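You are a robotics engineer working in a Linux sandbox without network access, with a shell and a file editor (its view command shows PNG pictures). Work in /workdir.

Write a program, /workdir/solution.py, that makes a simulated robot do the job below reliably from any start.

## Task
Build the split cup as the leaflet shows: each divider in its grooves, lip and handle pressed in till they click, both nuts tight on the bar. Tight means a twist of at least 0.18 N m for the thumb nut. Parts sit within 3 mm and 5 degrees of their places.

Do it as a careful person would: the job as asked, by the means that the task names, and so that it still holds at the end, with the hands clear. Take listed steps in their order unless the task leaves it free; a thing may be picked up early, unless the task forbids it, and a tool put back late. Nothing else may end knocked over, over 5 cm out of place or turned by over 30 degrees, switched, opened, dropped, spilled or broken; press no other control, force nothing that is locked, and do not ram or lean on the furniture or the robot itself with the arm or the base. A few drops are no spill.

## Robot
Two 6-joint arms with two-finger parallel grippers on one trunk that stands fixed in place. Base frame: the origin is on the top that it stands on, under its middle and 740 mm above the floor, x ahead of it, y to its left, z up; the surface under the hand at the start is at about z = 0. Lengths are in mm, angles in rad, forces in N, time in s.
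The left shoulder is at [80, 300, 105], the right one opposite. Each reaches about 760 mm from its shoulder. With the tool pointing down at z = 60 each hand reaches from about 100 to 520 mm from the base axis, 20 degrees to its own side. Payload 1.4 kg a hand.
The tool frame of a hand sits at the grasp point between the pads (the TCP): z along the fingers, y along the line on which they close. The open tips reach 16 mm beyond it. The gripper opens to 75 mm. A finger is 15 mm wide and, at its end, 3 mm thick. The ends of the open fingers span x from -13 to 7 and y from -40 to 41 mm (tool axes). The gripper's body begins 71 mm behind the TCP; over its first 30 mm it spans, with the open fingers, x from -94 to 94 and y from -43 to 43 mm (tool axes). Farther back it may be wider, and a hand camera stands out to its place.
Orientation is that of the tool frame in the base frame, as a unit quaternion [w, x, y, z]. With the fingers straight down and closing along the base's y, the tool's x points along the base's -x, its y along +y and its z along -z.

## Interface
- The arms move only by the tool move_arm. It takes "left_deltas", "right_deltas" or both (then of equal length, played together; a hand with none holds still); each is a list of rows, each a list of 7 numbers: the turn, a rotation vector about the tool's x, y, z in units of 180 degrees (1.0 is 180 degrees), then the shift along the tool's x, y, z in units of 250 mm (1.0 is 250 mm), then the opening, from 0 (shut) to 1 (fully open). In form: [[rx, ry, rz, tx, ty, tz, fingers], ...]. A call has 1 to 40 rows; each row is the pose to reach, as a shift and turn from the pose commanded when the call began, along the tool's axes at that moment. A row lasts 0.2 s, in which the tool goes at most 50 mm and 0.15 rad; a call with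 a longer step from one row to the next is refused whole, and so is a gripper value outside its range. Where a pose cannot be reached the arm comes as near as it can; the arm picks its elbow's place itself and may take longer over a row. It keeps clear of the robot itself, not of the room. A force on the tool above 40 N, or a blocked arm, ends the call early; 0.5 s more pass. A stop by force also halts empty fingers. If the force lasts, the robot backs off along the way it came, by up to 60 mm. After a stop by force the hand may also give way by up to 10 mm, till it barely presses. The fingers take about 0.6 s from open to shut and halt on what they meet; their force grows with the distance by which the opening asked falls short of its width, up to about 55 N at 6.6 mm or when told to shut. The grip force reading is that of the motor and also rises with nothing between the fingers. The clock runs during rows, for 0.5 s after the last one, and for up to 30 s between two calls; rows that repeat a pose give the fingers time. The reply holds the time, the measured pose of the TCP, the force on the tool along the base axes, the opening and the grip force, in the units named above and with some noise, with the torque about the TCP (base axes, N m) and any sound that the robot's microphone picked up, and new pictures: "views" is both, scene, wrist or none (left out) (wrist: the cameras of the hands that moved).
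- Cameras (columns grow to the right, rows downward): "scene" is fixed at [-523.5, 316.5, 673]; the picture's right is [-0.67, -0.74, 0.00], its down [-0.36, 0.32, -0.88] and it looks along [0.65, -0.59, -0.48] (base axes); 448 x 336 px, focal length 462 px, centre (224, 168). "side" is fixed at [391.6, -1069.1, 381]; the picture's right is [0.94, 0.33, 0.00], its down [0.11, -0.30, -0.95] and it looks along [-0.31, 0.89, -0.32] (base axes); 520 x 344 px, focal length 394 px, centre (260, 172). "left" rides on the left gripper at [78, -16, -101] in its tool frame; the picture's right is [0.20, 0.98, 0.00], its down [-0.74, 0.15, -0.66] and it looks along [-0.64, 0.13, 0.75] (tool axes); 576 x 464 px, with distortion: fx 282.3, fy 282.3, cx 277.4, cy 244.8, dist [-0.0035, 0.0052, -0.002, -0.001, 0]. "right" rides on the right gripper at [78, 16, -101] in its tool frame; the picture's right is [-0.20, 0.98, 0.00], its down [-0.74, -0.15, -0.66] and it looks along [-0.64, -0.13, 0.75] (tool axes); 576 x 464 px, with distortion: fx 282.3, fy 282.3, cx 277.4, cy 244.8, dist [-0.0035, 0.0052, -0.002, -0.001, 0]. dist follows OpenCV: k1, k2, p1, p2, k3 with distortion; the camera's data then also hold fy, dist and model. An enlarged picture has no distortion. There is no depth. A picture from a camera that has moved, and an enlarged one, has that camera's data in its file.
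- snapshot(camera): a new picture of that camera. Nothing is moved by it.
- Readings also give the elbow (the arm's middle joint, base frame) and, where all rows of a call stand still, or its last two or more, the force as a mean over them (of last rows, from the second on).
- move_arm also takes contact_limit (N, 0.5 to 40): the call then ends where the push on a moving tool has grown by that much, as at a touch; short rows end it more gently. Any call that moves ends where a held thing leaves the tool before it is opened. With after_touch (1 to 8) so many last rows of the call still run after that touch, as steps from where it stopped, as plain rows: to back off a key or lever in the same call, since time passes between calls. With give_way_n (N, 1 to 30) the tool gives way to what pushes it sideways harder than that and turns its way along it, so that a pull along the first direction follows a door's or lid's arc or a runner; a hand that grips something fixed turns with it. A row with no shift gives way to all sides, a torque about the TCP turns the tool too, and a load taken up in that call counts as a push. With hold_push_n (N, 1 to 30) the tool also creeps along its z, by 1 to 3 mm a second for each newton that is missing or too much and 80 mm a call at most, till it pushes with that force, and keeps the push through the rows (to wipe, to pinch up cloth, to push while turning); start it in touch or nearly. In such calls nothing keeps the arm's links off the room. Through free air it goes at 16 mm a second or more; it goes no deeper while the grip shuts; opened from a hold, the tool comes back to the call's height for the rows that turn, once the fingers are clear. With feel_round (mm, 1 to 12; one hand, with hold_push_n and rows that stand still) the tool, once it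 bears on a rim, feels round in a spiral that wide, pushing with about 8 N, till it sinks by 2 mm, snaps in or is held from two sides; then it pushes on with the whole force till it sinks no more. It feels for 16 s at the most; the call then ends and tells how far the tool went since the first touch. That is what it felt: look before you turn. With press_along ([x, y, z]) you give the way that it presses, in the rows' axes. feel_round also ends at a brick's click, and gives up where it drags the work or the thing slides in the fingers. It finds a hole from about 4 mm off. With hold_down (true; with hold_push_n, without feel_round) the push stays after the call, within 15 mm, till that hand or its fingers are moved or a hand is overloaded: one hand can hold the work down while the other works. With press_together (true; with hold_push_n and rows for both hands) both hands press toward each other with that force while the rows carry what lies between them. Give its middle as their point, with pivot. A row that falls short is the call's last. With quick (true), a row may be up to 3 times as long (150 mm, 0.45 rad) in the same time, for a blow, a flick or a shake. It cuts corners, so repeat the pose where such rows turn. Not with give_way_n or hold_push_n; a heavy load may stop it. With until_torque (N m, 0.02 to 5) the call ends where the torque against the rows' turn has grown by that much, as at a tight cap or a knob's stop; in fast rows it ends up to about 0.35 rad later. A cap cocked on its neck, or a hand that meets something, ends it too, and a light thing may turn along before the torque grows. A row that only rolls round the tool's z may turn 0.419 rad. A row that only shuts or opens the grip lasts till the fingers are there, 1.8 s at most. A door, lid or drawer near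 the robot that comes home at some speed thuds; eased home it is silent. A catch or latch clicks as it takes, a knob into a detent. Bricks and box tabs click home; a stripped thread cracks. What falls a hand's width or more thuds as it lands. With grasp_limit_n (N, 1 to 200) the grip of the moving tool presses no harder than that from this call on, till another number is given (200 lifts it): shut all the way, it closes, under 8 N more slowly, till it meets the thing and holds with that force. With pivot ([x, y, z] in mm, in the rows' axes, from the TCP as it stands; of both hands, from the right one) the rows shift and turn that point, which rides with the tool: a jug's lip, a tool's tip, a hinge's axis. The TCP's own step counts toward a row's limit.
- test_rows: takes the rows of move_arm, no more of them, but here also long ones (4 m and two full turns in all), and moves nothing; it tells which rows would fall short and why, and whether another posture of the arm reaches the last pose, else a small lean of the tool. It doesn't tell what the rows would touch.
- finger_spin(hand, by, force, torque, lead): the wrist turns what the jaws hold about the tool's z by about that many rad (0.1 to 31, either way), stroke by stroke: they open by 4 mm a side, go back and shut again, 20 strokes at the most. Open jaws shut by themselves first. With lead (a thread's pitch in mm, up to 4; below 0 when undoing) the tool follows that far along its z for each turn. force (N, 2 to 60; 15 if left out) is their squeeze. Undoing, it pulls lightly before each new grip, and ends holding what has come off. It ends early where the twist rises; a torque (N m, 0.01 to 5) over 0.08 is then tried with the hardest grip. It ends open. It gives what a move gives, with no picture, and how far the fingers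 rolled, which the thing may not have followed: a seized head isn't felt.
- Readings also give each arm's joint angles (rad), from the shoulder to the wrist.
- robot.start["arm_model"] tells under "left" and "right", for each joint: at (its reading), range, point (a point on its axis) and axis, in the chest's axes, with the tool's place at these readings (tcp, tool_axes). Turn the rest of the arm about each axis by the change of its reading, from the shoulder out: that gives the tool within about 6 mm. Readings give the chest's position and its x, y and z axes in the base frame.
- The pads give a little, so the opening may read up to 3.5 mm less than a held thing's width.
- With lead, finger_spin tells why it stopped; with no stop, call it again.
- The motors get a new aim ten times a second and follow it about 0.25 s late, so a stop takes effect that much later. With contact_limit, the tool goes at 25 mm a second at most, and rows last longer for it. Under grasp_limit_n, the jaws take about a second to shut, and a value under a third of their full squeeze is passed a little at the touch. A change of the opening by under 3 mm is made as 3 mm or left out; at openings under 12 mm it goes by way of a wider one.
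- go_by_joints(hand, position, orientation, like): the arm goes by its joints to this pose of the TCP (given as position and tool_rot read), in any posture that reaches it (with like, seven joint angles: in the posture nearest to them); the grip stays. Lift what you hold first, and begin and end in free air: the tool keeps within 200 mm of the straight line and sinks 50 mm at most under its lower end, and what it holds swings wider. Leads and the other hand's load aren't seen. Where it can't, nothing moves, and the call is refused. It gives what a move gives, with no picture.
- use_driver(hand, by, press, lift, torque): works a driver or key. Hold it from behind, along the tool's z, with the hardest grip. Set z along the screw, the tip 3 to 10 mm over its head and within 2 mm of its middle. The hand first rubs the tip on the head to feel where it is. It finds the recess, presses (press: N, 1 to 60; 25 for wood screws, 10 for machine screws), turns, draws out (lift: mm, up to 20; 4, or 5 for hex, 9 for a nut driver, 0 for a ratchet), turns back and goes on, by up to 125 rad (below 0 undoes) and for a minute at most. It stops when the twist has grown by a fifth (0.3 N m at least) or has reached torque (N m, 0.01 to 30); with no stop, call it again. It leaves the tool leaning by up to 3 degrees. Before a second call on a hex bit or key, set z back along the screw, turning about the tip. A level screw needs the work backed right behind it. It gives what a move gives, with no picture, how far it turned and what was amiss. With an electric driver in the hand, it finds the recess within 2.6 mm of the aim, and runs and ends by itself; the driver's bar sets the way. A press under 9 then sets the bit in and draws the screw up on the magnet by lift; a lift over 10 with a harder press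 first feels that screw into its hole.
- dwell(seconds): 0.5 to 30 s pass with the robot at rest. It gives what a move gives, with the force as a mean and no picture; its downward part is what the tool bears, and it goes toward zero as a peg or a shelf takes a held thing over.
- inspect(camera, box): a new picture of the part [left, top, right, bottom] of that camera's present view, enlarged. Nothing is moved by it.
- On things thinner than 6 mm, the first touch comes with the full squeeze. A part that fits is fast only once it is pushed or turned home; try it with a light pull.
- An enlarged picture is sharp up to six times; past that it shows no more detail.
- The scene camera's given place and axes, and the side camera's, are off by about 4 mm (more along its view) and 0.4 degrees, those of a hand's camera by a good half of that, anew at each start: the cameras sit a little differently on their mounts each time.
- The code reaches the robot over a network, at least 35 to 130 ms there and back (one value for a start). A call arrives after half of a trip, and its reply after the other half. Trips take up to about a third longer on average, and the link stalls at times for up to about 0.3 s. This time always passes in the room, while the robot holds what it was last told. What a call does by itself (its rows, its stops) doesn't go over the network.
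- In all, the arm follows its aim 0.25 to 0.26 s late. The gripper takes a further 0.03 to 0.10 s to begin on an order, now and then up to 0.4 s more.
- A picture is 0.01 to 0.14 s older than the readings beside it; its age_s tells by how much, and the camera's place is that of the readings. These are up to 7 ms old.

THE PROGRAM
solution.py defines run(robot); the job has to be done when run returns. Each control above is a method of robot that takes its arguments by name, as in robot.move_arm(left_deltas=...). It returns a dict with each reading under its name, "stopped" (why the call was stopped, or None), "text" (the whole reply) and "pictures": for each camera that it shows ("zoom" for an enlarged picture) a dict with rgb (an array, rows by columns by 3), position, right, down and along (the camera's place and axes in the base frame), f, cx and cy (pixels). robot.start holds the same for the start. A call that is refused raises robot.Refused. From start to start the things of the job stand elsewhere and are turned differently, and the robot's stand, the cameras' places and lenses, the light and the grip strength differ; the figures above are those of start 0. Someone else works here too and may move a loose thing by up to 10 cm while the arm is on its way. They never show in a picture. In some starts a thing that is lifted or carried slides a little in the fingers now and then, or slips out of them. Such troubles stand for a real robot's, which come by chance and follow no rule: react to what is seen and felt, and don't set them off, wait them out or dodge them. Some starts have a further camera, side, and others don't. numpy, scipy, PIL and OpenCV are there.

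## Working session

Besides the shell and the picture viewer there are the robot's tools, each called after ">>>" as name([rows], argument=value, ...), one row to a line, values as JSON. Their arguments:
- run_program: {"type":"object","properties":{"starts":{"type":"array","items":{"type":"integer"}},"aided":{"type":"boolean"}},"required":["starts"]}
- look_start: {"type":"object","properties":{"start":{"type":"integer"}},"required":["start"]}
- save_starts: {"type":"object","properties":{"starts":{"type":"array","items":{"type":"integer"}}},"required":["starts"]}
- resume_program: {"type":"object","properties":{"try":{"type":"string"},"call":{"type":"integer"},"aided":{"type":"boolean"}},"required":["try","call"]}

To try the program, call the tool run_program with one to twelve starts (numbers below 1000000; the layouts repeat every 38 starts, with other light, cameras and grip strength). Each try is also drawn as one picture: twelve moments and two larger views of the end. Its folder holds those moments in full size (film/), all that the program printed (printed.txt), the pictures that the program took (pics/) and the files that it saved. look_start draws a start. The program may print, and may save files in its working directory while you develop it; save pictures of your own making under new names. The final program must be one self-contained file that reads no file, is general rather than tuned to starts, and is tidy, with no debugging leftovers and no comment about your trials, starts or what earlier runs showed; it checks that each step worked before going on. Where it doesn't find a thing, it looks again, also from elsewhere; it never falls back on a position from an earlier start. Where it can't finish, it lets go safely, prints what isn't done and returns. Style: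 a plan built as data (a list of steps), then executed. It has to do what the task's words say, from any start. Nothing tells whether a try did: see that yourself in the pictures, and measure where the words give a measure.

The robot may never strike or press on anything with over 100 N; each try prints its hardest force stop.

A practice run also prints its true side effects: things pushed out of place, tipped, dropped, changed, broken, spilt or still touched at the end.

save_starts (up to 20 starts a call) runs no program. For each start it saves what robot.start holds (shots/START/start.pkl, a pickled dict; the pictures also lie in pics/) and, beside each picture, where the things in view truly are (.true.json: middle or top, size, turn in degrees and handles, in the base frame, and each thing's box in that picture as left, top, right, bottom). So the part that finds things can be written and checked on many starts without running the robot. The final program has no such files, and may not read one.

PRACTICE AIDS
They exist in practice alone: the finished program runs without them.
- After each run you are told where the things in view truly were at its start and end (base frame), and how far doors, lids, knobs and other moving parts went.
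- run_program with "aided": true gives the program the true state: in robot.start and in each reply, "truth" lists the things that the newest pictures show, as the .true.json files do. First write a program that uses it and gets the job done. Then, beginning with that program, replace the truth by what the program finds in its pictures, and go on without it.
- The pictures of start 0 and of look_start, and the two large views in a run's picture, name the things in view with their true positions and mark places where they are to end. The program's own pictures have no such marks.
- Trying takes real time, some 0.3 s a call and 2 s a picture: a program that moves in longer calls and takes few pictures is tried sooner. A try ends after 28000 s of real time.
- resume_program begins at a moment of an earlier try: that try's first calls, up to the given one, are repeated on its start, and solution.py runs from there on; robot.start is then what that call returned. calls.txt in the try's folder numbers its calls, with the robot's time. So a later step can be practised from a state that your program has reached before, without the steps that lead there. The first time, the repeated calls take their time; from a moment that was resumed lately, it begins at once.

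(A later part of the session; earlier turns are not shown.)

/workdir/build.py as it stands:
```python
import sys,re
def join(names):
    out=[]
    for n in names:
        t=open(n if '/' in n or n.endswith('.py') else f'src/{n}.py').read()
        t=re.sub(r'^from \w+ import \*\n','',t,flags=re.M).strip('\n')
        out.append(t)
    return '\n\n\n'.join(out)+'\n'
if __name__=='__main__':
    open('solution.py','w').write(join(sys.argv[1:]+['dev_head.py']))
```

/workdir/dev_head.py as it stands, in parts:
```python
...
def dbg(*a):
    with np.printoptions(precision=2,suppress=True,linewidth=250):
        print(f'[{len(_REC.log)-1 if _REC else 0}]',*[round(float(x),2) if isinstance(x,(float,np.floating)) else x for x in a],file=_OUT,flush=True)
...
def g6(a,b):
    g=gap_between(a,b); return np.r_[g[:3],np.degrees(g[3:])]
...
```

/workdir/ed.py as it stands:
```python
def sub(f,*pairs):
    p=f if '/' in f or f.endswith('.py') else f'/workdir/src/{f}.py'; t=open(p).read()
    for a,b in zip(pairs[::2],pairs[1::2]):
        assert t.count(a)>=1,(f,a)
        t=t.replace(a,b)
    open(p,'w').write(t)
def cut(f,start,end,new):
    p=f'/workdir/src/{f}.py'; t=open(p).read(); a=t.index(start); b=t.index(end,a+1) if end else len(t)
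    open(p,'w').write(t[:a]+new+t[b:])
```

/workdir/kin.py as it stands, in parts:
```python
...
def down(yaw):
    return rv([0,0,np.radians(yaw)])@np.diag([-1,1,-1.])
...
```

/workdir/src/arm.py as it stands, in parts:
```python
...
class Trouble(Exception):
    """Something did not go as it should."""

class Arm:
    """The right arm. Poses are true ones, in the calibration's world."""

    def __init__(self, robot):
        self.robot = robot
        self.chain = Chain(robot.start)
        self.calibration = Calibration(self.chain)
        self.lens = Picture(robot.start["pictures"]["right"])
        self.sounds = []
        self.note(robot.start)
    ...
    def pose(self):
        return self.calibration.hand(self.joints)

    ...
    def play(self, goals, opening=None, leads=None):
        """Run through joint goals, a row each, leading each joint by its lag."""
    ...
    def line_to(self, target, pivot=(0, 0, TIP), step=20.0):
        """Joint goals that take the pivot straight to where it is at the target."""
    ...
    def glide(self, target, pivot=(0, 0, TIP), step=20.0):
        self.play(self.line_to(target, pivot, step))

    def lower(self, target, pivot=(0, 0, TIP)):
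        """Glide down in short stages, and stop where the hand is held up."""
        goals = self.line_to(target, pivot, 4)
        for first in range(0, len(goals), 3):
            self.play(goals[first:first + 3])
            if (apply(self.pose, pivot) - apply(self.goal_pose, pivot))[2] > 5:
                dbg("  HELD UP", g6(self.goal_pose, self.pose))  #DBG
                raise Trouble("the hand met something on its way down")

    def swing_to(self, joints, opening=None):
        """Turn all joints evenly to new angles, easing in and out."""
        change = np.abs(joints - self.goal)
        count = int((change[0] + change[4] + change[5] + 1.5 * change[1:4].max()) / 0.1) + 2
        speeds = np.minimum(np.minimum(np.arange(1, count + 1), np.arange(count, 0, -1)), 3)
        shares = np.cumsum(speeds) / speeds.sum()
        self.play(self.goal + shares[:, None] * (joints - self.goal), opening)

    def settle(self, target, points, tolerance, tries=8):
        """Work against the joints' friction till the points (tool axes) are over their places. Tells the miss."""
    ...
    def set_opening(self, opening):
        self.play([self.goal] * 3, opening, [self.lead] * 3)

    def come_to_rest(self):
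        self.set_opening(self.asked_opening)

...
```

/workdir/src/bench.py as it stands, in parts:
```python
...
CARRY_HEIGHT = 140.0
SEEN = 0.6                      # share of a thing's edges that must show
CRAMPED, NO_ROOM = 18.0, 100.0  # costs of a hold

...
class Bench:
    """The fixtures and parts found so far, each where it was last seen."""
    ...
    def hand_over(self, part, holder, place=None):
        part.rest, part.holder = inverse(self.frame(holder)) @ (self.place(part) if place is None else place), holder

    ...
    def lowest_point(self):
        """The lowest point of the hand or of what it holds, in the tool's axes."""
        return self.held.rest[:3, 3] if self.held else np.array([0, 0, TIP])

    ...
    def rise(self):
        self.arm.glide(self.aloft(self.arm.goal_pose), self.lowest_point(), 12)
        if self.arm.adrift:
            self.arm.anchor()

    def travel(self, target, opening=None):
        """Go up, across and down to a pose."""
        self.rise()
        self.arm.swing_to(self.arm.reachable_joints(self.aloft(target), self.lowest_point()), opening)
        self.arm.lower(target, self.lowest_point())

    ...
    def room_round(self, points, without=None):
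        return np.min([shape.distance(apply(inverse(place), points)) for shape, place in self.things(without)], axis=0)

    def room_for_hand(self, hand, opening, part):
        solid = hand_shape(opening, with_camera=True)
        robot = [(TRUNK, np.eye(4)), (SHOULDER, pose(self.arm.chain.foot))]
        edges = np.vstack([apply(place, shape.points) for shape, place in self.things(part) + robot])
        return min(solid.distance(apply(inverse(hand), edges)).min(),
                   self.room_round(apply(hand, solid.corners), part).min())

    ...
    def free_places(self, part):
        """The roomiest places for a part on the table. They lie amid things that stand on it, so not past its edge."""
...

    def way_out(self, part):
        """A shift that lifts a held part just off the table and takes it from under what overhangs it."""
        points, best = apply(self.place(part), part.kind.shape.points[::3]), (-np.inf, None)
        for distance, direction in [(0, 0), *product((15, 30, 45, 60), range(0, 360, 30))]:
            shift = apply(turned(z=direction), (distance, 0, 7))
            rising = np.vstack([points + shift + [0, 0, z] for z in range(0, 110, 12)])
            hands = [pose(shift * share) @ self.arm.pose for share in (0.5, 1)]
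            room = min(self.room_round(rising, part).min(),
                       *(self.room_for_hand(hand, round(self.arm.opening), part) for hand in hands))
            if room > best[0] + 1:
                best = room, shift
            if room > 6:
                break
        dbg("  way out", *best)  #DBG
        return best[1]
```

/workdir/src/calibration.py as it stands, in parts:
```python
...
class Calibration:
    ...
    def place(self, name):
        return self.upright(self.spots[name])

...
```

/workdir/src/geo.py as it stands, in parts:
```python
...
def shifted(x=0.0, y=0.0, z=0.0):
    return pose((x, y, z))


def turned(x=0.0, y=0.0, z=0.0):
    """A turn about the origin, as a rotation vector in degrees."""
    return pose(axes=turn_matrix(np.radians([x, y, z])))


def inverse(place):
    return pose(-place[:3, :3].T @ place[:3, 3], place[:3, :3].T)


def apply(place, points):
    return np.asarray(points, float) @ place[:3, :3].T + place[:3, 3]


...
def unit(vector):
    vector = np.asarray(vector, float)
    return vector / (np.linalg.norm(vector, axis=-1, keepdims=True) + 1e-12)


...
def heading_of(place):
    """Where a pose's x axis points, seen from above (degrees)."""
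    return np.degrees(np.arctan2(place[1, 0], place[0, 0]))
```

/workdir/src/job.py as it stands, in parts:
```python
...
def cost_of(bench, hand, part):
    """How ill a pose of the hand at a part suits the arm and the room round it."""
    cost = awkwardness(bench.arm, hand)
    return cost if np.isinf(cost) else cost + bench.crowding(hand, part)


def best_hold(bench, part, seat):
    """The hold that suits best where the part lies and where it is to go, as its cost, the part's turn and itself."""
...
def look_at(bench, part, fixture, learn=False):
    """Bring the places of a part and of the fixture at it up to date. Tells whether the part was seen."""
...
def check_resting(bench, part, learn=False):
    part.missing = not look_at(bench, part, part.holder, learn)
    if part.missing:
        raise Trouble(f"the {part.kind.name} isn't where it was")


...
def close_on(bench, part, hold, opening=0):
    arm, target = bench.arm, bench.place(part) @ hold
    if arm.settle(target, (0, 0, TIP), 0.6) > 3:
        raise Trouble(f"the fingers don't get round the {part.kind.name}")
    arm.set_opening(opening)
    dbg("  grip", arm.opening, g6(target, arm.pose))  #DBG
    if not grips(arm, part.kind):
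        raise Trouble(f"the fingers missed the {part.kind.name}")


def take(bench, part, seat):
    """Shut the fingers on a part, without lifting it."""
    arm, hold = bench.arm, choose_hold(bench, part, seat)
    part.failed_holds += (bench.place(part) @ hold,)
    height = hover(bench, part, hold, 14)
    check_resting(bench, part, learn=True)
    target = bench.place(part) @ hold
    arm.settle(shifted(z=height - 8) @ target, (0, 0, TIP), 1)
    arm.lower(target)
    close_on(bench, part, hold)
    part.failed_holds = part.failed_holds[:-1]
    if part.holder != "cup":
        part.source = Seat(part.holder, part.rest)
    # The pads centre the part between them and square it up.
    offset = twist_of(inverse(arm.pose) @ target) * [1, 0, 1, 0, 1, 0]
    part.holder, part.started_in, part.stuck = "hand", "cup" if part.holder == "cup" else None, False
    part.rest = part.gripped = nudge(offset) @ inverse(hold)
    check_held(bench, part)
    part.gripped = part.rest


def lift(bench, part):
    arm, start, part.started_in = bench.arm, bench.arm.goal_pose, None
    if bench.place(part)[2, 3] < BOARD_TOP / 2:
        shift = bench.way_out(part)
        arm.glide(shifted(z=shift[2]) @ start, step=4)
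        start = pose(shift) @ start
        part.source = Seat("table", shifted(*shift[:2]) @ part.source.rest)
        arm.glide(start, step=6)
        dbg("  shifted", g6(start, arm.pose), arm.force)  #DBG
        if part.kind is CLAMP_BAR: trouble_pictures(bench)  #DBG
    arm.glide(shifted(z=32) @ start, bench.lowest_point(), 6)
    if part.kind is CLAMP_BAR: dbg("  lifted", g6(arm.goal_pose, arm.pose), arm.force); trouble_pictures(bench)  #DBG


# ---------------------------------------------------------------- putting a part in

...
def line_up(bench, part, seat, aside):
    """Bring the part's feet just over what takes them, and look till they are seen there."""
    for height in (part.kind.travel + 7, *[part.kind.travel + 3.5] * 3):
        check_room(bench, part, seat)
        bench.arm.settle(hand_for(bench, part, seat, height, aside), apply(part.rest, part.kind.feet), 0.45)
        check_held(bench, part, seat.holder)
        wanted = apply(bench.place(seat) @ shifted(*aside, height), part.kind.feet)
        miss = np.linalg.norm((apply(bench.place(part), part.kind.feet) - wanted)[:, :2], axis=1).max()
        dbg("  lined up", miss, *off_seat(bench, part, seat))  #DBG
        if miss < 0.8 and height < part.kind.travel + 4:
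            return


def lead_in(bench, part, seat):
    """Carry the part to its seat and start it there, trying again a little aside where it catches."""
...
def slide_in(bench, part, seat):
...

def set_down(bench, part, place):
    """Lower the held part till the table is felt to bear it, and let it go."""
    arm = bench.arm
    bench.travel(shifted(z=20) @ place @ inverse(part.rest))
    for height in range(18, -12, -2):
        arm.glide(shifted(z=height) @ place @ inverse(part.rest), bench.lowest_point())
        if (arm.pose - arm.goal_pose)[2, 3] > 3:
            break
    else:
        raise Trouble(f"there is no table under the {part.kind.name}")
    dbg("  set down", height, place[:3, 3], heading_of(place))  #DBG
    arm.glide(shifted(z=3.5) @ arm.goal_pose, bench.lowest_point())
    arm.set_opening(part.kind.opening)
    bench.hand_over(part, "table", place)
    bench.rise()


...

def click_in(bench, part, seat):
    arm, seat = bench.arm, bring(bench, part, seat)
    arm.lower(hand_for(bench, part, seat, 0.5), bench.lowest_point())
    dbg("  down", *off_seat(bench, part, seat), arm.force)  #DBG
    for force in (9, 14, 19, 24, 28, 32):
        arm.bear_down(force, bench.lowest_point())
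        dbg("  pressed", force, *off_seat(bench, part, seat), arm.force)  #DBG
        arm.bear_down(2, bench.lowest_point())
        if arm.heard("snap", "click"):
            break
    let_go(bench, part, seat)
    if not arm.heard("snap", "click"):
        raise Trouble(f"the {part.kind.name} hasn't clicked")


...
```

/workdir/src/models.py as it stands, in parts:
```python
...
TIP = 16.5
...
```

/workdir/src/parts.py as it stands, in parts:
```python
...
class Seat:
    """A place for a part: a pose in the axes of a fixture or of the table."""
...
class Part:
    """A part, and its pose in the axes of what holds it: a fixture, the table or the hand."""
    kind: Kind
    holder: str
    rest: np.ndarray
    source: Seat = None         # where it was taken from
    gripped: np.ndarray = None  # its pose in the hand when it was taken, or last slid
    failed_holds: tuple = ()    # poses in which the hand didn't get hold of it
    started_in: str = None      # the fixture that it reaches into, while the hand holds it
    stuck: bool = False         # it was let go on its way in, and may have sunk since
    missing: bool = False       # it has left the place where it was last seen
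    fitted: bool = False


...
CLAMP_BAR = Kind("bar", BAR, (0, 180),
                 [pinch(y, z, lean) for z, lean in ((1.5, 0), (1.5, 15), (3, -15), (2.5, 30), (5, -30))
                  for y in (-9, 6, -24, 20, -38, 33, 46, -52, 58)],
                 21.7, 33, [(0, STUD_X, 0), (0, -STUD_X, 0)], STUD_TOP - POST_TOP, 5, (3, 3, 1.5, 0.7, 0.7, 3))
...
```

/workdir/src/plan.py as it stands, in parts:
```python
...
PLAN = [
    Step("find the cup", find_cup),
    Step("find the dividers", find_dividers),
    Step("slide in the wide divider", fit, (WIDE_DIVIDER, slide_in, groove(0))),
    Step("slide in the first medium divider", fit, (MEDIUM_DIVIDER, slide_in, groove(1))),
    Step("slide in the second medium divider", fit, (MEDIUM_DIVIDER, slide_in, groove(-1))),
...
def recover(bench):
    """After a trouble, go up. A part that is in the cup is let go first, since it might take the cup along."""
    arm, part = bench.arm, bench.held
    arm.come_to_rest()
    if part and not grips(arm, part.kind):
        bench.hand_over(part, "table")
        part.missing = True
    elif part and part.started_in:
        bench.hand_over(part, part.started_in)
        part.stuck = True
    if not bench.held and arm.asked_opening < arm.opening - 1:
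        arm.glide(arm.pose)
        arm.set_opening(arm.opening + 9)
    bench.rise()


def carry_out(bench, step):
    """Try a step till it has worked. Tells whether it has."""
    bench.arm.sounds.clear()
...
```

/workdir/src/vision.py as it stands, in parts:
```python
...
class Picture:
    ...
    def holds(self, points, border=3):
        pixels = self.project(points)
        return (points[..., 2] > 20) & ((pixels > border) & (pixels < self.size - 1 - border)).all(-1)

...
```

```bash
cd /workdir && cat exp/jam.py | head -30; python - <<'E'
from ed import *
sub('arm','''class Arm:
''','''class HeldUp(Trouble):
    """The hand or its load met something on the way down."""


class Arm:
''','raise Trouble("the hand met something on its way down")','raise HeldUp("the hand met something on its way down")')
cut('job','def lift(','# ---------------------------------------------------------------- putting a part in','''def lift(bench, part):
    arm, start = bench.arm, bench.arm.goal_pose
    if part.source.holder == "table" and not part.started_in:
        shift = bench.way_out(part)
        arm.glide(shifted(z=shift[2]) @ start, step=4)
        start = pose(shift) @ start
        part.source = Seat("table", shifted(*shift[:2]) @ part.source.rest)
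        arm.glide(start, step=6)
    part.started_in = None
    arm.glide(shifted(z=32) @ start, bench.lowest_point(), 6)


''')
sub('job','''    if arm.settle(target, (0, 0, TIP), 0.6) > 3:
''','''    if all(arm.settle(shifted(z=rise) @ target, (0, 0, TIP), 0.6) > 3 for rise in (0, 2)):
''','''def set_down(bench, part, place):
    """Lower the held part till the table is felt to bear it, and let it go."""
    arm = bench.arm
    bench.travel(shifted(z=20) @ place @ inverse(part.rest))
    for height in range(18, -12, -2):
        arm.glide(shifted(z=height) @ place @ inverse(part.rest), bench.lowest_point())
''','''def lay_flat(bench, part, hand):
    """Bring the hand down toward a pose in an arc about the long end of a part that hangs from it."""
    shape = part.kind.shape
    overhang = (apply(hand @ part.rest, shape.middle) - apply(hand, (0, 0, TIP))) * [1, 1, 0]
    length = np.linalg.norm(overhang) + shape.corners[:, 1].max()
    steepest = np.arcsin(min(1, ((bench.arm.pose - hand)[2, 3] + 4) / length))
    arc = [pose(length * (1.15 * (1 - np.cos(tilt)) * unit(overhang) + [0, 0, np.sin(tilt)])) @ hand
           for tilt in np.linspace(steepest, 20 / length, 12)]
    bench.travel(arc[0])
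    for target in arc[1:]:
        bench.arm.lower(target)
        dbg("  arc", g6(target, bench.arm.pose), target[2, 3], bench.arm.force)  #DBG


def set_down(bench, part, place):
    """Lower the held part till the table is felt to bear it, and let it go."""
    arm, hand = bench.arm, place @ inverse(part.rest)
    try:
        bench.travel(shifted(z=20) @ hand)
    except HeldUp:
        if part.kind is not CLAMP_BAR:
            raise
        lay_flat(bench, part, hand)
    for height in range(18, -12, -2):
        arm.glide(shifted(z=height) @ hand, bench.lowest_point())
''')
sub('plan','''        arm.set_opening(arm.opening + 9)
    bench.rise()
''','''        arm.set_opening(arm.opening + 9)
    bench.rise()
    if bench.held:
        arm.come_to_rest()
        look_at(bench, bench.held, None)
''')
E
cat > exp/swing.py <<'E'
PLAN[:]=[s for s in PLAN if s.aim in ("find the cup","find the dividers","find the lip and the handle","find the bar","click in the handle","lay the bar over the studs")]
_wo=Bench.way_out; _n=[0]
def _way(self,part):
    _n[0]+=1
    return np.array([0,0,7.]) if _n[0]==1 else _wo(self,part)
Bench.way_out=_way
E
python build.py $(cat LIB) exp/swing.py
```

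```text
_JAM={"handle":8.0,"lip":7.0}
_line_up=line_up
def line_up(bench,part,seat,aside):
    _line_up(bench,part,seat,aside)
    tilt=_JAM.pop(part.kind.name,None)
    if tilt:
        part.rest=part.rest@shifted(z=3)@turned(x=tilt); dbg("INJECTED tilt")
        bench.arm.settle(hand_for(bench,part,seat,part.kind.travel+6.5),apply(part.rest,part.kind.feet),0.45)
PLAN[:]=PLAN[:14]
```

>>> run_program(starts=[396,400,402], aided=true)

```text
start 396: the program ran to its end; ended at 212 s after 156 calls; force stops 0; side effects: split bar is still touched; picture: runs/036_start396/film.png
truly, at the start (base frame, mm): narrow divider middle [254.0, -425.0, 47.0], turned -90.0 degrees; medium divider middle [374.0, -425.0, 47.0], turned -90.0 degrees; wide divider middle [336.0, -425.0, 47.0], turned -90.0 degrees; medium divider middle [216.0, -425.0, 47.0], turned -90.0 degrees; narrow divider middle [294.0, -425.0, 47.0], turned -90.0 degrees; clamp bar middle [276.0, -67.0, 6.0], turned -107.0 degrees; thumb nut middle [121.0, -519.0, 8.0], turned -110.0 degrees; thumb nut middle [173.0, -519.0, 8.0], turned -81.0 degrees; cup handle middle [231.0, 50.0, 42.0], turned -90.0 degrees; pouring lip middle [301.0, 48.0, 39.0], turned -90.0 degrees; scraper middle [282.0, -630.0, 61.0], turned -90.0 degrees; beaker middle [253.0, -730.0, 45.0], turned -90.0 degrees; scraper middle [338.0, -630.0, 61.0], turned -90.0 degrees; paddle middle [363.0, -730.0, 83.0], turned -90.0 degrees; flat stick middle [235.0, 505.0, 109.0], turned 180.0 degrees; drip glass middle [218.0, 505.0, 50.0], turned -90.0 degrees
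truly, at the end (base frame, mm): narrow divider middle [254.0, -425.0, 47.0], turned -90.0 degrees; medium divider middle [374.0, -425.0, 47.0], turned -90.0 degrees; wide divider middle [336.0, -425.0, 47.0], turned -90.0 degrees; medium divider middle [216.0, -425.0, 47.0], turned -90.0 degrees; narrow divider middle [294.0, -425.0, 47.0], turned -90.0 degrees; clamp bar middle [276.0, -67.0, 6.0], turned -107.0 degrees; thumb nut middle [121.0, -519.0, 8.0], turned -110.0 degrees; cup handle middle [295.0, -111.0, 55.0], turned -90.0 degrees; pouring lip middle [301.0, 48.0, 39.0], turned -90.0 degrees; split cup middle [295.0, -196.0, 59.0], turned -90.0 degrees; flat stick middle [235.0, 505.0, 109.0], turned 180.0 degrees; drip glass middle [218.0, 505.0, 50.0], turned -90.0 degrees; spout cap middle [153.0, 435.0, 11.0], turned -90.0 degrees; leaflet middle [563.0, -148.0, 133.0], turned -81.0 degrees; spout middle [78.0, 450.0, 26.0], turned -90.0 degrees; leaflet middle [447.0, 690.0, 133.0], turned -90.0 degrees
Traceback (most recent call last):
  File "solution.py", line 1902, in run
    try: _run(_REC)
         ~~~~^^^^^^
  File "solution.py", line 1864, in run
    while remaining and carry_out(bench, remaining[0]):
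                        ~~~~~~~~~^^^^^^^^^^^^^^^^^^^^^
  File "solution.py", line 1842, in carry_out
    step.action(bench, *step.arguments)
    ~~~~~~~~~~~^^^^^^^^^^^^^^^^^^^^^^^^
  File "solution.py", line 1776, in fit
    method(bench, part, seat)
    ~~~~~~^^^^^^^^^^^^^^^^^^^
  File "solution.py", line 1575, in slide_in
    arm, seat = bench.arm, bring(bench, part, seat)
                           ~~~~~^^^^^^^^^^^^^^^^^^^
  File "solution.py", line 1554, in bring
    lift(bench, part)
    ~~~~^^^^^^^^^^^^^
  File "solution.py", line 1473, in lift
    shift = bench.way_out(part)
  File "solution.py", line 1874, in _way
    _n[0]+=1
TypeError: can only concatenate str (not "int") to str

cpu 29 calls 157 pictures 43

start 400: the program ran to its end; ended at 201 s after 141 calls; force stops 0; side effects: split bar is still touched; picture: runs/036_start400/film.png
truly, at the start (base frame, mm): narrow divider middle [254.0, -425.0, 47.0], turned -90.0 degrees; medium divider middle [374.0, -425.0, 47.0], turned -90.0 degrees; wide divider middle [336.0, -425.0, 47.0], turned -90.0 degrees; medium divider middle [216.0, -425.0, 47.0], turned -90.0 degrees; narrow divider middle [294.0, -425.0, 47.0], turned -90.0 degrees; clamp bar middle [319.0, -76.0, 6.0], turned -104.0 degrees; thumb nut middle [181.0, -529.0, 8.0], turned -124.0 degrees; thumb nut middle [175.0, -470.0, 8.0], turned -62.0 degrees; cup handle middle [231.0, 50.0, 42.0], turned -90.0 degrees; pouring lip middle [301.0, 48.0, 39.0], turned -90.0 degrees; scraper middle [282.0, -630.0, 61.0], turned -90.0 degrees; scraper middle [338.0, -630.0, 61.0], turned -90.0 degrees; beaker middle [253.0, -730.0, 45.0], turned -90.0 degrees; paddle middle [363.0, -730.0, 83.0], turned -90.0 degrees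; flat stick middle [235.0, 505.0, 109.0], turned 180.0 degrees; drip glass middle [218.0, 505.0, 50.0], turned -90.0 degrees
truly, at the end (base frame, mm): narrow divider middle [254.0, -425.0, 47.0], turned -90.0 degrees; medium divider middle [374.0, -425.0, 47.0], turned -90.0 degrees; wide divider middle [336.0, -425.0, 47.0], turned -90.0 degrees; medium divider middle [216.0, -425.0, 47.0], turned -90.0 degrees; narrow divider middle [294.0, -425.0, 47.0], turned -90.0 degrees; clamp bar middle [319.0, -75.0, 6.0], turned -104.0 degrees; thumb nut middle [181.0, -529.0, 8.0], turned -124.0 degrees; thumb nut middle [175.0, -470.0, 8.0], turned -62.0 degrees; cup handle middle [295.0, -110.0, 55.0], turned -90.0 degrees; pouring lip middle [301.0, 48.0, 39.0], turned -90.0 degrees; split cup middle [295.0, -196.0, 59.0], turned -90.0 degrees; leaflet middle [551.0, -178.0, 133.0], turned -81.0 degrees; flat stick middle [235.0, 505.0, 109.0], turned 180.0 degrees; drip glass middle [218.0, 505.0, 50.0], turned -90.0 degrees; spout cap middle [153.0, 435.0, 11.0], turned -90.0 degrees; spout middle [78.0, 450.0, 26.0], turned -90.0 degrees
Traceback (most recent call last):
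  File "solution.py", line 1902, in run
    try: _run(_REC)
         ~~~~^^^^^^
  File "solution.py", line 1864, in run
    while remaining and carry_out(bench, remaining[0]):
                        ~~~~~~~~~^^^^^^^^^^^^^^^^^^^^^
  File "solution.py", line 1842, in carry_out
    step.action(bench, *step.arguments)
    ~~~~~~~~~~~^^^^^^^^^^^^^^^^^^^^^^^^
  File "solution.py", line 1776, in fit
    method(bench, part, seat)
    ~~~~~~^^^^^^^^^^^^^^^^^^^
  File "solution.py", line 1575, in slide_in
    arm, seat = bench.arm, bring(bench, part, seat)
                           ~~~~~^^^^^^^^^^^^^^^^^^^
  File "solution.py", line 1554, in bring
    lift(bench, part)
    ~~~~^^^^^^^^^^^^^
  File "solution.py", line 1473, in lift
    shift = bench.way_out(part)
  File "solution.py", line 1874, in _way
    _n[0]+=1
TypeError: can only concatenate str (not "int") to str

cpu 28 calls 142 pictures 39

start 402: the program ran to its end; ended at 189 s after 136 calls; force stops 0; side effects: split bar is still touched; picture: runs/036_start402/film.png
truly, at the start (base frame, mm): narrow divider middle [254.0, -425.0, 47.0], turned -90.0 degrees; medium divider middle [374.0, -425.0, 47.0], turned -90.0 degrees; wide divider middle [336.0, -425.0, 47.0], turned -90.0 degrees; medium divider middle [216.0, -425.0, 47.0], turned -90.0 degrees; narrow divider middle [294.0, -425.0, 47.0], turned -90.0 degrees; clamp bar middle [268.0, -78.0, 6.0], turned -84.0 degrees; thumb nut middle [163.0, -519.0, 8.0], turned -108.0 degrees; thumb nut middle [283.0, -541.0, 8.0], turned -59.0 degrees; cup handle middle [231.0, 50.0, 42.0], turned -90.0 degrees; pouring lip middle [301.0, 48.0, 39.0], turned -90.0 degrees; scraper middle [278.0, -630.0, 61.0], turned -90.0 degrees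; scraper middle [338.0, -630.0, 61.0], turned -90.0 degrees; beaker middle [253.0, -730.0, 45.0], turned -90.0 degrees; flat stick middle [235.0, 505.0, 109.0], turned 180.0 degrees; drip glass middle [218.0, 505.0, 50.0], turned -90.0 degrees; paddle middle [363.0, -730.0, 83.0], turned -90.0 degrees
truly, at the end (base frame, mm): narrow divider middle [254.0, -425.0, 47.0], turned -90.0 degrees; medium divider middle [374.0, -425.0, 47.0], turned -90.0 degrees; wide divider middle [336.0, -425.0, 47.0], turned -90.0 degrees; medium divider middle [216.0, -425.0, 47.0], turned -90.0 degrees; narrow divider middle [294.0, -425.0, 47.0], turned -90.0 degrees; clamp bar middle [268.0, -79.0, 6.0], turned -84.0 degrees; thumb nut middle [163.0, -519.0, 8.0], turned -108.0 degrees; thumb nut middle [283.0, -541.0, 8.0], turned -59.0 degrees; cup handle middle [295.0, -110.0, 55.0], turned -90.0 degrees; pouring lip middle [301.0, 48.0, 39.0], turned -90.0 degrees; split cup middle [295.0, -196.0, 59.0], turned -90.0 degrees; leaflet middle [538.0, -201.0, 133.0], turned -86.0 degrees; flat stick middle [235.0, 505.0, 109.0], turned 180.0 degrees; drip glass middle [218.0, 505.0, 50.0], turned -90.0 degrees; spout middle [78.0, 450.0, 26.0], turned -90.0 degrees; leaflet middle [447.0, 690.0, 133.0], turned -90.0 degrees
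Traceback (most recent call last):
  File "solution.py", line 1902, in run
    try: _run(_REC)
         ~~~~^^^^^^
  File "solution.py", line 1864, in run
    while remaining and carry_out(bench, remaining[0]):
                        ~~~~~~~~~^^^^^^^^^^^^^^^^^^^^^
  File "solution.py", line 1842, in carry_out
    step.action(bench, *step.arguments)
    ~~~~~~~~~~~^^^^^^^^^^^^^^^^^^^^^^^^
  File "solution.py", line 1776, in fit
    method(bench, part, seat)
    ~~~~~~^^^^^^^^^^^^^^^^^^^
  File "solution.py", line 1575, in slide_in
    arm, seat = bench.arm, bring(bench, part, seat)
                           ~~~~~^^^^^^^^^^^^^^^^^^^
  File "solution.py", line 1554, in bring
    lift(bench, part)
    ~~~~^^^^^^^^^^^^^
  File "solution.py", line 1473, in lift
    shift = bench.way_out(part)
  File "solution.py", line 1874, in _way
    _n[0]+=1
TypeError: can only concatenate str (not "int") to str

cpu 28 calls 137 pictures 39
```

```bash
cd /workdir && sed -i 's/_n\b/_lifts/g' exp/swing.py && python build.py $(cat LIB) exp/swing.py && cat exp/swing.py | tail -5
```

```text
_wo=Bench.way_out; _lifts=[0]
def _way(self,part):
    _lifts[0]+=1
    return np.array([0,0,7.]) if _lifts[0]==1 else _wo(self,part)
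Bench.way_out=_way
```

>>> run_program(starts=[396,400,402], aided=true)

```text
start 396: the program ran to its end; ended at 729 s after 521 calls; force stops 0; side effects: split bar is still touched; picture: runs/037_start396/film.png
truly, at the start (base frame, mm): narrow divider middle [254.0, -425.0, 47.0], turned -90.0 degrees; medium divider middle [374.0, -425.0, 47.0], turned -90.0 degrees; wide divider middle [336.0, -425.0, 47.0], turned -90.0 degrees; medium divider middle [216.0, -425.0, 47.0], turned -90.0 degrees; narrow divider middle [294.0, -425.0, 47.0], turned -90.0 degrees; clamp bar middle [276.0, -67.0, 6.0], turned -107.0 degrees; thumb nut middle [121.0, -519.0, 8.0], turned -110.0 degrees; thumb nut middle [173.0, -519.0, 8.0], turned -81.0 degrees; cup handle middle [231.0, 50.0, 42.0], turned -90.0 degrees; pouring lip middle [301.0, 48.0, 39.0], turned -90.0 degrees; scraper middle [282.0, -630.0, 61.0], turned -90.0 degrees; beaker middle [253.0, -730.0, 45.0], turned -90.0 degrees; scraper middle [338.0, -630.0, 61.0], turned -90.0 degrees; paddle middle [363.0, -730.0, 83.0], turned -90.0 degrees; flat stick middle [235.0, 505.0, 109.0], turned 180.0 degrees; drip glass middle [218.0, 505.0, 50.0], turned -90.0 degrees
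truly, at the end (base frame, mm): narrow divider middle [254.0, -425.0, 47.0], turned -90.0 degrees; medium divider middle [374.0, -425.0, 47.0], turned -90.0 degrees; wide divider middle [336.0, -425.0, 47.0], turned -90.0 degrees; medium divider middle [214.0, -428.0, 47.0], turned -90.0 degrees; narrow divider middle [294.0, -425.0, 47.0], turned -90.0 degrees; clamp bar middle [143.0, -497.0, 146.0], turned 17.0 degrees; thumb nut middle [121.0, -519.0, 8.0], turned -110.0 degrees; thumb nut middle [173.0, -519.0, 8.0], turned -81.0 degrees; cup handle middle [295.0, -110.0, 55.0], turned -90.0 degrees; pouring lip middle [301.0, 48.0, 39.0], turned -90.0 degrees; scraper middle [282.0, -630.0, 61.0], turned -90.0 degrees; scraper middle [338.0, -630.0, 61.0], turned -90.0 degrees; flat stick middle [235.0, 505.0, 109.0], turned 180.0 degrees; drip glass middle [218.0, 505.0, 50.0], turned -90.0 degrees; beaker middle [253.0, -730.0, 45.0], turned -90.0 degrees; spout cap middle [153.0, 435.0, 11.0], turned -90.0 degrees
Trying to lay the bar over the studs: the bar isn't seen between the fingers.
Trying to lay the bar over the studs: the bar isn't seen between the fingers.
Trying to lay the bar over the studs: the hand met something on its way down.
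Trying to lay the bar over the studs: the bar isn't seen between the fingers.
Trying to lay the bar over the studs: the hand met something on its way down.
Trying to lay the bar over the studs: the bar isn't seen between the fingers.
Trying to put back what is in hand: the hand met something on its way down.
Trying to put back what is in hand: the hand met something on its way down.
Trying to put back what is in hand: the hand met something on its way down.
Trying to put back what is in hand: the hand met something on its way down.
Trying to put back what is in hand: the hand met something on its way down.
Trying to put back what is in hand: the hand met something on its way down.
Trying to empty the hand: the hand met something on its way down.
Trying to empty the hand: the hand met something on its way down.
Trying to empty the hand: the hand met something on its way down.
Trying to empty the hand: the hand met something on its way down.
Trying to empty the hand: the hand met something on its way down.
Trying to empty the hand: the hand met something on its way down.
Not done: lay the bar over the studs.
cpu 64 calls 522 pictures 99

start 400: the program ran to its end; ended at 252 s after 194 calls; force stops 0; side effects: none; picture: runs/037_start400/film.png
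truly, at the start (base frame, mm): narrow divider middle [254.0, -425.0, 47.0], turned -90.0 degrees; medium divider middle [374.0, -425.0, 47.0], turned -90.0 degrees; wide divider middle [336.0, -425.0, 47.0], turned -90.0 degrees; medium divider middle [216.0, -425.0, 47.0], turned -90.0 degrees; narrow divider middle [294.0, -425.0, 47.0], turned -90.0 degrees; clamp bar middle [319.0, -76.0, 6.0], turned -104.0 degrees; thumb nut middle [181.0, -529.0, 8.0], turned -124.0 degrees; thumb nut middle [175.0, -470.0, 8.0], turned -62.0 degrees; cup handle middle [231.0, 50.0, 42.0], turned -90.0 degrees; pouring lip middle [301.0, 48.0, 39.0], turned -90.0 degrees; scraper middle [282.0, -630.0, 61.0], turned -90.0 degrees; scraper middle [338.0, -630.0, 61.0], turned -90.0 degrees; beaker middle [253.0, -730.0, 45.0], turned -90.0 degrees; paddle middle [363.0, -730.0, 83.0], turned -90.0 degrees; flat stick middle [235.0, 505.0, 109.0], turned 180.0 degrees; drip glass middle [218.0, 505.0, 50.0], turned -90.0 degrees
truly, at the end (base frame, mm): narrow divider middle [254.0, -425.0, 47.0], turned -90.0 degrees; medium divider middle [374.0, -425.0, 47.0], turned -90.0 degrees; wide divider middle [336.0, -425.0, 47.0], turned -90.0 degrees; medium divider middle [216.0, -425.0, 47.0], turned -90.0 degrees; narrow divider middle [294.0, -425.0, 47.0], turned -90.0 degrees; clamp bar middle [296.0, -201.0, 99.0], turned -90.0 degrees; thumb nut middle [181.0, -529.0, 8.0], turned -124.0 degrees; thumb nut middle [175.0, -470.0, 8.0], turned -62.0 degrees; cup handle middle [295.0, -111.0, 55.0], turned -90.0 degrees; pouring lip middle [301.0, 48.0, 39.0], turned -90.0 degrees; scraper middle [282.0, -630.0, 61.0], turned -90.0 degrees; scraper middle [338.0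, -630.0, 61.0], turned -90.0 degrees; flat stick middle [235.0, 505.0, 109.0], turned 180.0 degrees; drip glass middle [218.0, 505.0, 50.0], turned -90.0 degrees; beaker middle [253.0, -730.0, 45.0], turned -90.0 degrees; spout cap middle [153.0, 435.0, 11.0], turned -90.0 degrees
The split cup is built.
cpu 30 calls 195 pictures 51

start 402: the program ran to its end; ended at 793 s after 608 calls; force stops 0; side effects: none; picture: runs/037_start402/film.png
truly, at the start (base frame, mm): narrow divider middle [254.0, -425.0, 47.0], turned -90.0 degrees; medium divider middle [374.0, -425.0, 47.0], turned -90.0 degrees; wide divider middle [336.0, -425.0, 47.0], turned -90.0 degrees; medium divider middle [216.0, -425.0, 47.0], turned -90.0 degrees; narrow divider middle [294.0, -425.0, 47.0], turned -90.0 degrees; clamp bar middle [268.0, -78.0, 6.0], turned -84.0 degrees; thumb nut middle [163.0, -519.0, 8.0], turned -108.0 degrees; thumb nut middle [283.0, -541.0, 8.0], turned -59.0 degrees; cup handle middle [231.0, 50.0, 42.0], turned -90.0 degrees; pouring lip middle [301.0, 48.0, 39.0], turned -90.0 degrees; scraper middle [278.0, -630.0, 61.0], turned -90.0 degrees; scraper middle [338.0, -630.0, 61.0], turned -90.0 degrees; beaker middle [253.0, -730.0, 45.0], turned -90.0 degrees; flat stick middle [235.0, 505.0, 109.0], turned 180.0 degrees; drip glass middle [218.0, 505.0, 50.0], turned -90.0 degrees; paddle middle [363.0, -730.0, 83.0], turned -90.0 degrees
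truly, at the end (base frame, mm): narrow divider middle [254.0, -425.0, 47.0], turned -90.0 degrees; medium divider middle [374.0, -425.0, 47.0], turned -90.0 degrees; wide divider middle [336.0, -425.0, 47.0], turned -90.0 degrees; medium divider middle [216.0, -425.0, 47.0], turned -90.0 degrees; narrow divider middle [294.0, -425.0, 47.0], turned -90.0 degrees; clamp bar middle [293.0, -159.0, 82.0], turned 98.0 degrees; thumb nut middle [163.0, -519.0, 8.0], turned -108.0 degrees; thumb nut middle [283.0, -541.0, 8.0], turned -59.0 degrees; cup handle middle [140.0, -217.0, 8.0], turned -42.0 degrees; pouring lip middle [301.0, 48.0, 39.0], turned -90.0 degrees; scraper middle [278.0, -630.0, 61.0], turned -90.0 degrees; flat stick middle [235.0, 505.0, 109.0], turned 180.0 degrees; scraper middle [338.0, -630.0, 61.0], turned -90.0 degrees; drip glass middle [218.0, 505.0, 50.0], turned -90.0 degrees; beaker middle [253.0, -730.0, 45.0], turned -90.0 degrees; split cup middle [294.0, -196.0, 59.0], turned -90.0 degrees
Trying to lay the bar over the studs: the hand met something on its way down.
Trying to lay the bar over the studs: the bar isn't where it was.
Trying to lay the bar over the studs: the bar isn't where it was.
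Trying to lay the bar over the studs: the bar isn't to be seen.
Trying to lay the bar over the studs: the bar isn't where it was.
Trying to lay the bar over the studs: the bar isn't to be seen.
Not done: lay the bar over the studs.
cpu 85 calls 609 pictures 188
```

```bash
cd /workdir && awk '/STEP lay the bar over the studs 0/{f=1} /STEP lay the bar over the studs 3/{f=0} f' runs/037_start396/debug.txt | grep -v "settle\|ext pic" | cut -c1-160; echo; awk '/STEP lay the bar over the studs 0/{f=1} /STEP lay the bar over the studs 2/{f=0} f' runs/037_start402/debug.txt | grep -v "settle\|ext pic\|fixture" | cut -c1-160 | head -40
```

```text
[120] STEP lay the bar over the studs 0
[120]   holds [2.89 3.74 4.62 5.17 5.27] tips [0.  6.  1.5] lean 0.0 heading 163.93
[134]   resting bar 0.87 [-2.14 -0.87 -0.21  0.61  0.44  0.32]
[139]   grip 21.4 [-0.43  0.05  1.41 -0.12 -0.07  0.03]
[140]   held bar 0.97 [ 0.75  0.12 -0.24  0.22 -2.63  0.06] slid 0.92 [-0.18  0.04  0.84 -0.    1.4  -0.02]
[150]   held bar 0.22 [-0.4   0.01  0.01 -0.19 -0.06  0.07] slid 0.42 [ -0.03  -0.02  10.77 -44.52   0.47  -0.33]
[150] TROUBLE the bar isn't seen between the fingers
[152] STEP lay the bar over the studs 1
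[156]   held bar 0.22 [-0.37 -0.02 -0.05  0.06  0.09 -0.17] slid 0.44 [ -0.04  -1.42   8.02 -46.13  -0.14  -0.  ]
[162]   held bar 0.22 [-0.09 -0.08  0.14 -0.09  0.04  0.04] slid 0.45 [ -0.03   0.43  10.61 -43.91   0.02  -0.11]
[162] TROUBLE the bar isn't seen between the fingers
[164] STEP lay the bar over the studs 2
[168]   held bar 0.17 [-0.25  0.   -0.13  0.12 -0.11 -0.1 ] slid 0.44 [ -0.14  -0.05   8.33 -45.05   0.44  -0.25]
[176]   HELD UP [-0.65 -1.3   9.36  0.1  -0.27  0.18]
[185]   arc [ 4.79 -1.42  4.71 -0.34 -1.1  -0.47] 107.28 [2.6 2.1 2.8]
[186]   HELD UP [ 7.19  0.16  6.16 -0.15 -1.99 -0.2 ]
[186] TROUBLE the hand met something on its way down

[121] STEP lay the bar over the studs 0
[121]   holds [ 6.28  8.34 12.39 16.24 16.57] tips [ 0.  58.   1.5] lean 0.0 heading 5.98
[135]   resting bar 0.89 [ 0.65  0.43 -0.56  0.59 -0.79  0.23]
[141]   grip 21.3 [ 0.31 -0.59  0.09 -0.25  0.05  0.05]
[142]   held bar 0.96 [ 0.61  0.44 -0.68  0.32 -2.66 -0.09] slid 0.91 [-0.05  0.15 -0.34  0.37  0.34 -0.04]
[146]   >> {'heard': 'pop'}
[151]   held bar 0.67 [-0.47 -0.34 -0.24 -0.26  0.12 -0.36] slid 0.97 [ -0.45   4.41 -19.    16.48   0.06  -0.24]
[151]   SLID
[162]   held bar 0.98 [-0.12 -0.06  0.19 -0.16  0.02 -0.15] slid 0.98 [-0.12 -0.08  0.23 -0.16  0.01 -0.13]
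[162]   lined up 12.89 [-9.62  1.35 24.49] [17.72  4.25 -1.27]
[173]   held bar 0.97 [-0.28 -0.02  0.07 -0.05  0.24 -0.19] slid 0.97 [-0.15 -0.04 -0.15  0.3  -0.24 -0.1 ]
[173]   lined up 12.86 [-9.17  1.17 24.05] [17.61  5.1  -1.58]
[183]   held bar 0.97 [-0.29 -0.06  0.12  0.01  0.09 -0.21] slid 0.97 [-0.29 -0.09  0.11  0.08  0.09 -0.2 ]
[183]   lined up 12.32 [-8.84  1.06 25.27] [17.84  5.33 -1.4 ]
[193]   held bar 0.97 [-0.32 -0.03  0.07 -0.    0.17 -0.23] slid 0.98 [-0.29 -0.04  0.02  0.04  0.07 -0.22]
[193]   lined up 12.54 [-9.03  0.65 25.31] [17.79  5.1  -1.6 ]
[194]   entered [-10.26  -1.51  13.93] [14.72  4.78 -1.8 ] [1.1 1.9 1.8]
[195]   HELD UP [-2.96 10.64  5.77  2.77  0.38 -2.26]
[195] TROUBLE the hand met something on its way down
[197] STEP lay the bar over the studs 1
[201]   holds [0.01 0.5  1.01 1.5  2.01] tips [ 0.  -9.   1.5] lean 0.0 heading -2.03
[208]   resting bar 0.26 [ 0.84  0.91  1.42 -0.54 -0.58  1.85]
[208] TROUBLE the bar isn't where it was
```

```bash
cd /workdir && python - <<'E'
from ed import *
cut('arm','    def lower(','    def swing_to','''    def lower(self, target, pivot=(0, 0, TIP), stage=12.0, give=5.0):
        """Glide down in short stages (mm), and stop where the hand is held up by more than the give."""
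        goals = self.line_to(target, pivot, stage / 3)
        for first in range(0, len(goals), 3):
            self.play(goals[first:first + 3])
            if (apply(self.pose, pivot) - apply(self.goal_pose, pivot))[2] > give:
                dbg("  HELD UP", g6(self.goal_pose, self.pose))  #DBG
                raise HeldUp("the hand met something on its way down")

''')
cut('job','def lay_flat(','def click_in(','''def set_down(bench, part, place):
    """Lower the held part till it is felt to be borne, and let it go."""
    arm, hand = bench.arm, place @ inverse(part.rest)
    try:
        bench.travel(shifted(z=20) @ hand)
        arm.lower(shifted(z=-12) @ hand, bench.lowest_point(), stage=2, give=3)
    except HeldUp:
        dbg("  set down", g6(hand, arm.pose), place[:3, 3], heading_of(place))  #DBG
        arm.glide(shifted(z=(arm.pose - arm.goal_pose)[2, 3]) @ arm.goal_pose, bench.lowest_point())
    else:
        raise Trouble(f"there is no table under the {part.kind.name}")
    arm.set_opening(part.kind.opening)
    bench.hand_over(part, "table", place)
    bench.rise()


def put_back(bench):
    part = bench.held
    if part and part.source.holder == "table":
        set_down(bench, part, part.source.rest)
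    elif part:
        slide_in(bench, part, part.source)


def set_aside(bench, part, places):
    """Set the held part down at one of the first of the places where the hand has room."""
    costs = [cost_of(bench, place @ inverse(part.rest), part) + 0.1 * rank for rank, place in enumerate(places)]
    dbg("  aside", np.array(costs))  #DBG
    if min(costs, default=np.inf) > NO_ROOM:
        raise Trouble(f"the table has no room for the {part.kind.name}")
    set_down(bench, part, places[np.argmin(costs)])


def empty_hand(bench):
    if bench.held:
        set_aside(bench, bench.held, bench.free_places(bench.held))


def lies_well(bench, part, seat):
    """Whether a loose part can be taken near its middle with room to spare, and lifted straight up."""
    cost, _, hold = best_hold(bench, part, seat)
    return cost < CRAMPED and abs(apply(hold, (0, 0, TIP))[1]) < 40 and bench.room_to_rise(part) > 12


def move_clear(bench, part, seat, coming):
    """Move a loose part to a bare spot if it would lie badly once the coming parts are on the cup."""
    later = copy(bench)
    later.parts = [Part(other.kind, "cup", coming[other.kind].rest) if other.kind in coming else other
                   for other in bench.parts if other is not part]
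    if part is not bench.held and lies_well(later, part, seat):
        return
    places = [place for place in bench.free_places(part)
              if later.room_to_rise(Part(part.kind, "table", place)) > 12
              and min(cost_of(later, place @ turned(z=turn) @ part.kind.holds[0], part) for turn in part.kind.turns) < ROOMY]
    if not places:
        put_back(bench)
        return
    if part is not bench.held:
        take(bench, part, Seat("table", places[0]))
        lift(bench, part)
    set_aside(bench, part, places)
    check_resting(bench, part)


''')
sub('job','''    if part.source.holder == "table" and not part.started_in:
''','''    if part.started_in == "table":
''','''    part.holder, part.started_in, part.stuck = "hand", "cup" if part.holder == "cup" else None, False
''','''    part.holder, part.started_in, part.stuck = "hand", part.holder, False
''','''        if miss < 0.8 and height < part.kind.travel + 4:
            return
''','''        if miss < 0.8 and height < part.kind.travel + 4:
            break
    if miss > 4:
        raise Trouble(f"the {part.kind.name} can't be brought in line")
''')
sub('plan','''    elif part and part.started_in:
        bench.hand_over(part, part.started_in)
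        part.stuck = True
''','''    elif part and part.started_in == "cup":
        bench.hand_over(part, "cup")
        part.stuck = True
    elif part and part.started_in:
        lift(bench, part)
''')
sub('parts','# the fixture that it reaches into, while the hand holds it','# what it still or already touches, while the hand holds it')
cut('bench','    def way_out(',None,'''    def room_to_rise(self, part, shift=(0, 0, 0)):
        """How closely a part, shifted by that much, passes other things when it is lifted straight up."""
        points = apply(pose(shift) @ self.place(part), part.kind.shape.points[::3])
        return self.room_round(np.vstack([points + [0, 0, z] for z in range(0, 110, 12)]), part).min()

    def way_out(self, part):
        """A shift that lifts a held part just off the table and takes it from under what overhangs it."""
        best = (-np.inf, None)
        for distance, direction in [(0, 0), *product((15, 30, 45, 60), range(0, 360, 30))]:
            shift = apply(turned(z=direction), (distance, 0, 7))
            hands = [pose(shift * share) @ self.arm.pose for share in (0.5, 1)]
            room = min(self.room_to_rise(part, shift),
                       *(self.room_for_hand(hand, round(self.arm.opening), part) for hand in hands))
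            if room > best[0] + 1:
                best = room, shift
            if room > 8:
                break
        dbg("  way out", *best)  #DBG
        return best[1]
''')
sub('bench','CRAMPED, NO_ROOM = 18.0, 100.0  # costs of a hold','ROOMY, CRAMPED, NO_ROOM = 4.0, 18.0, 100.0  # costs of a hold','SEEN = 0.6                      #','SEEN = 0.6  #')
E
sed -i 's/started_in/touching/g' src/*.py; sed -i 's/    touching: str = None      #/    touching: str = None        #/' src/parts.py; ls -la runs/03[035]*/log.pkl | awk '{print $5,$9}'
```

```text
63252956 runs/035_start393/log.pkl
73050910 runs/035_start394/log.pkl
66459024 runs/035_start396/log.pkl
69204549 runs/035_start402/log.pkl
```

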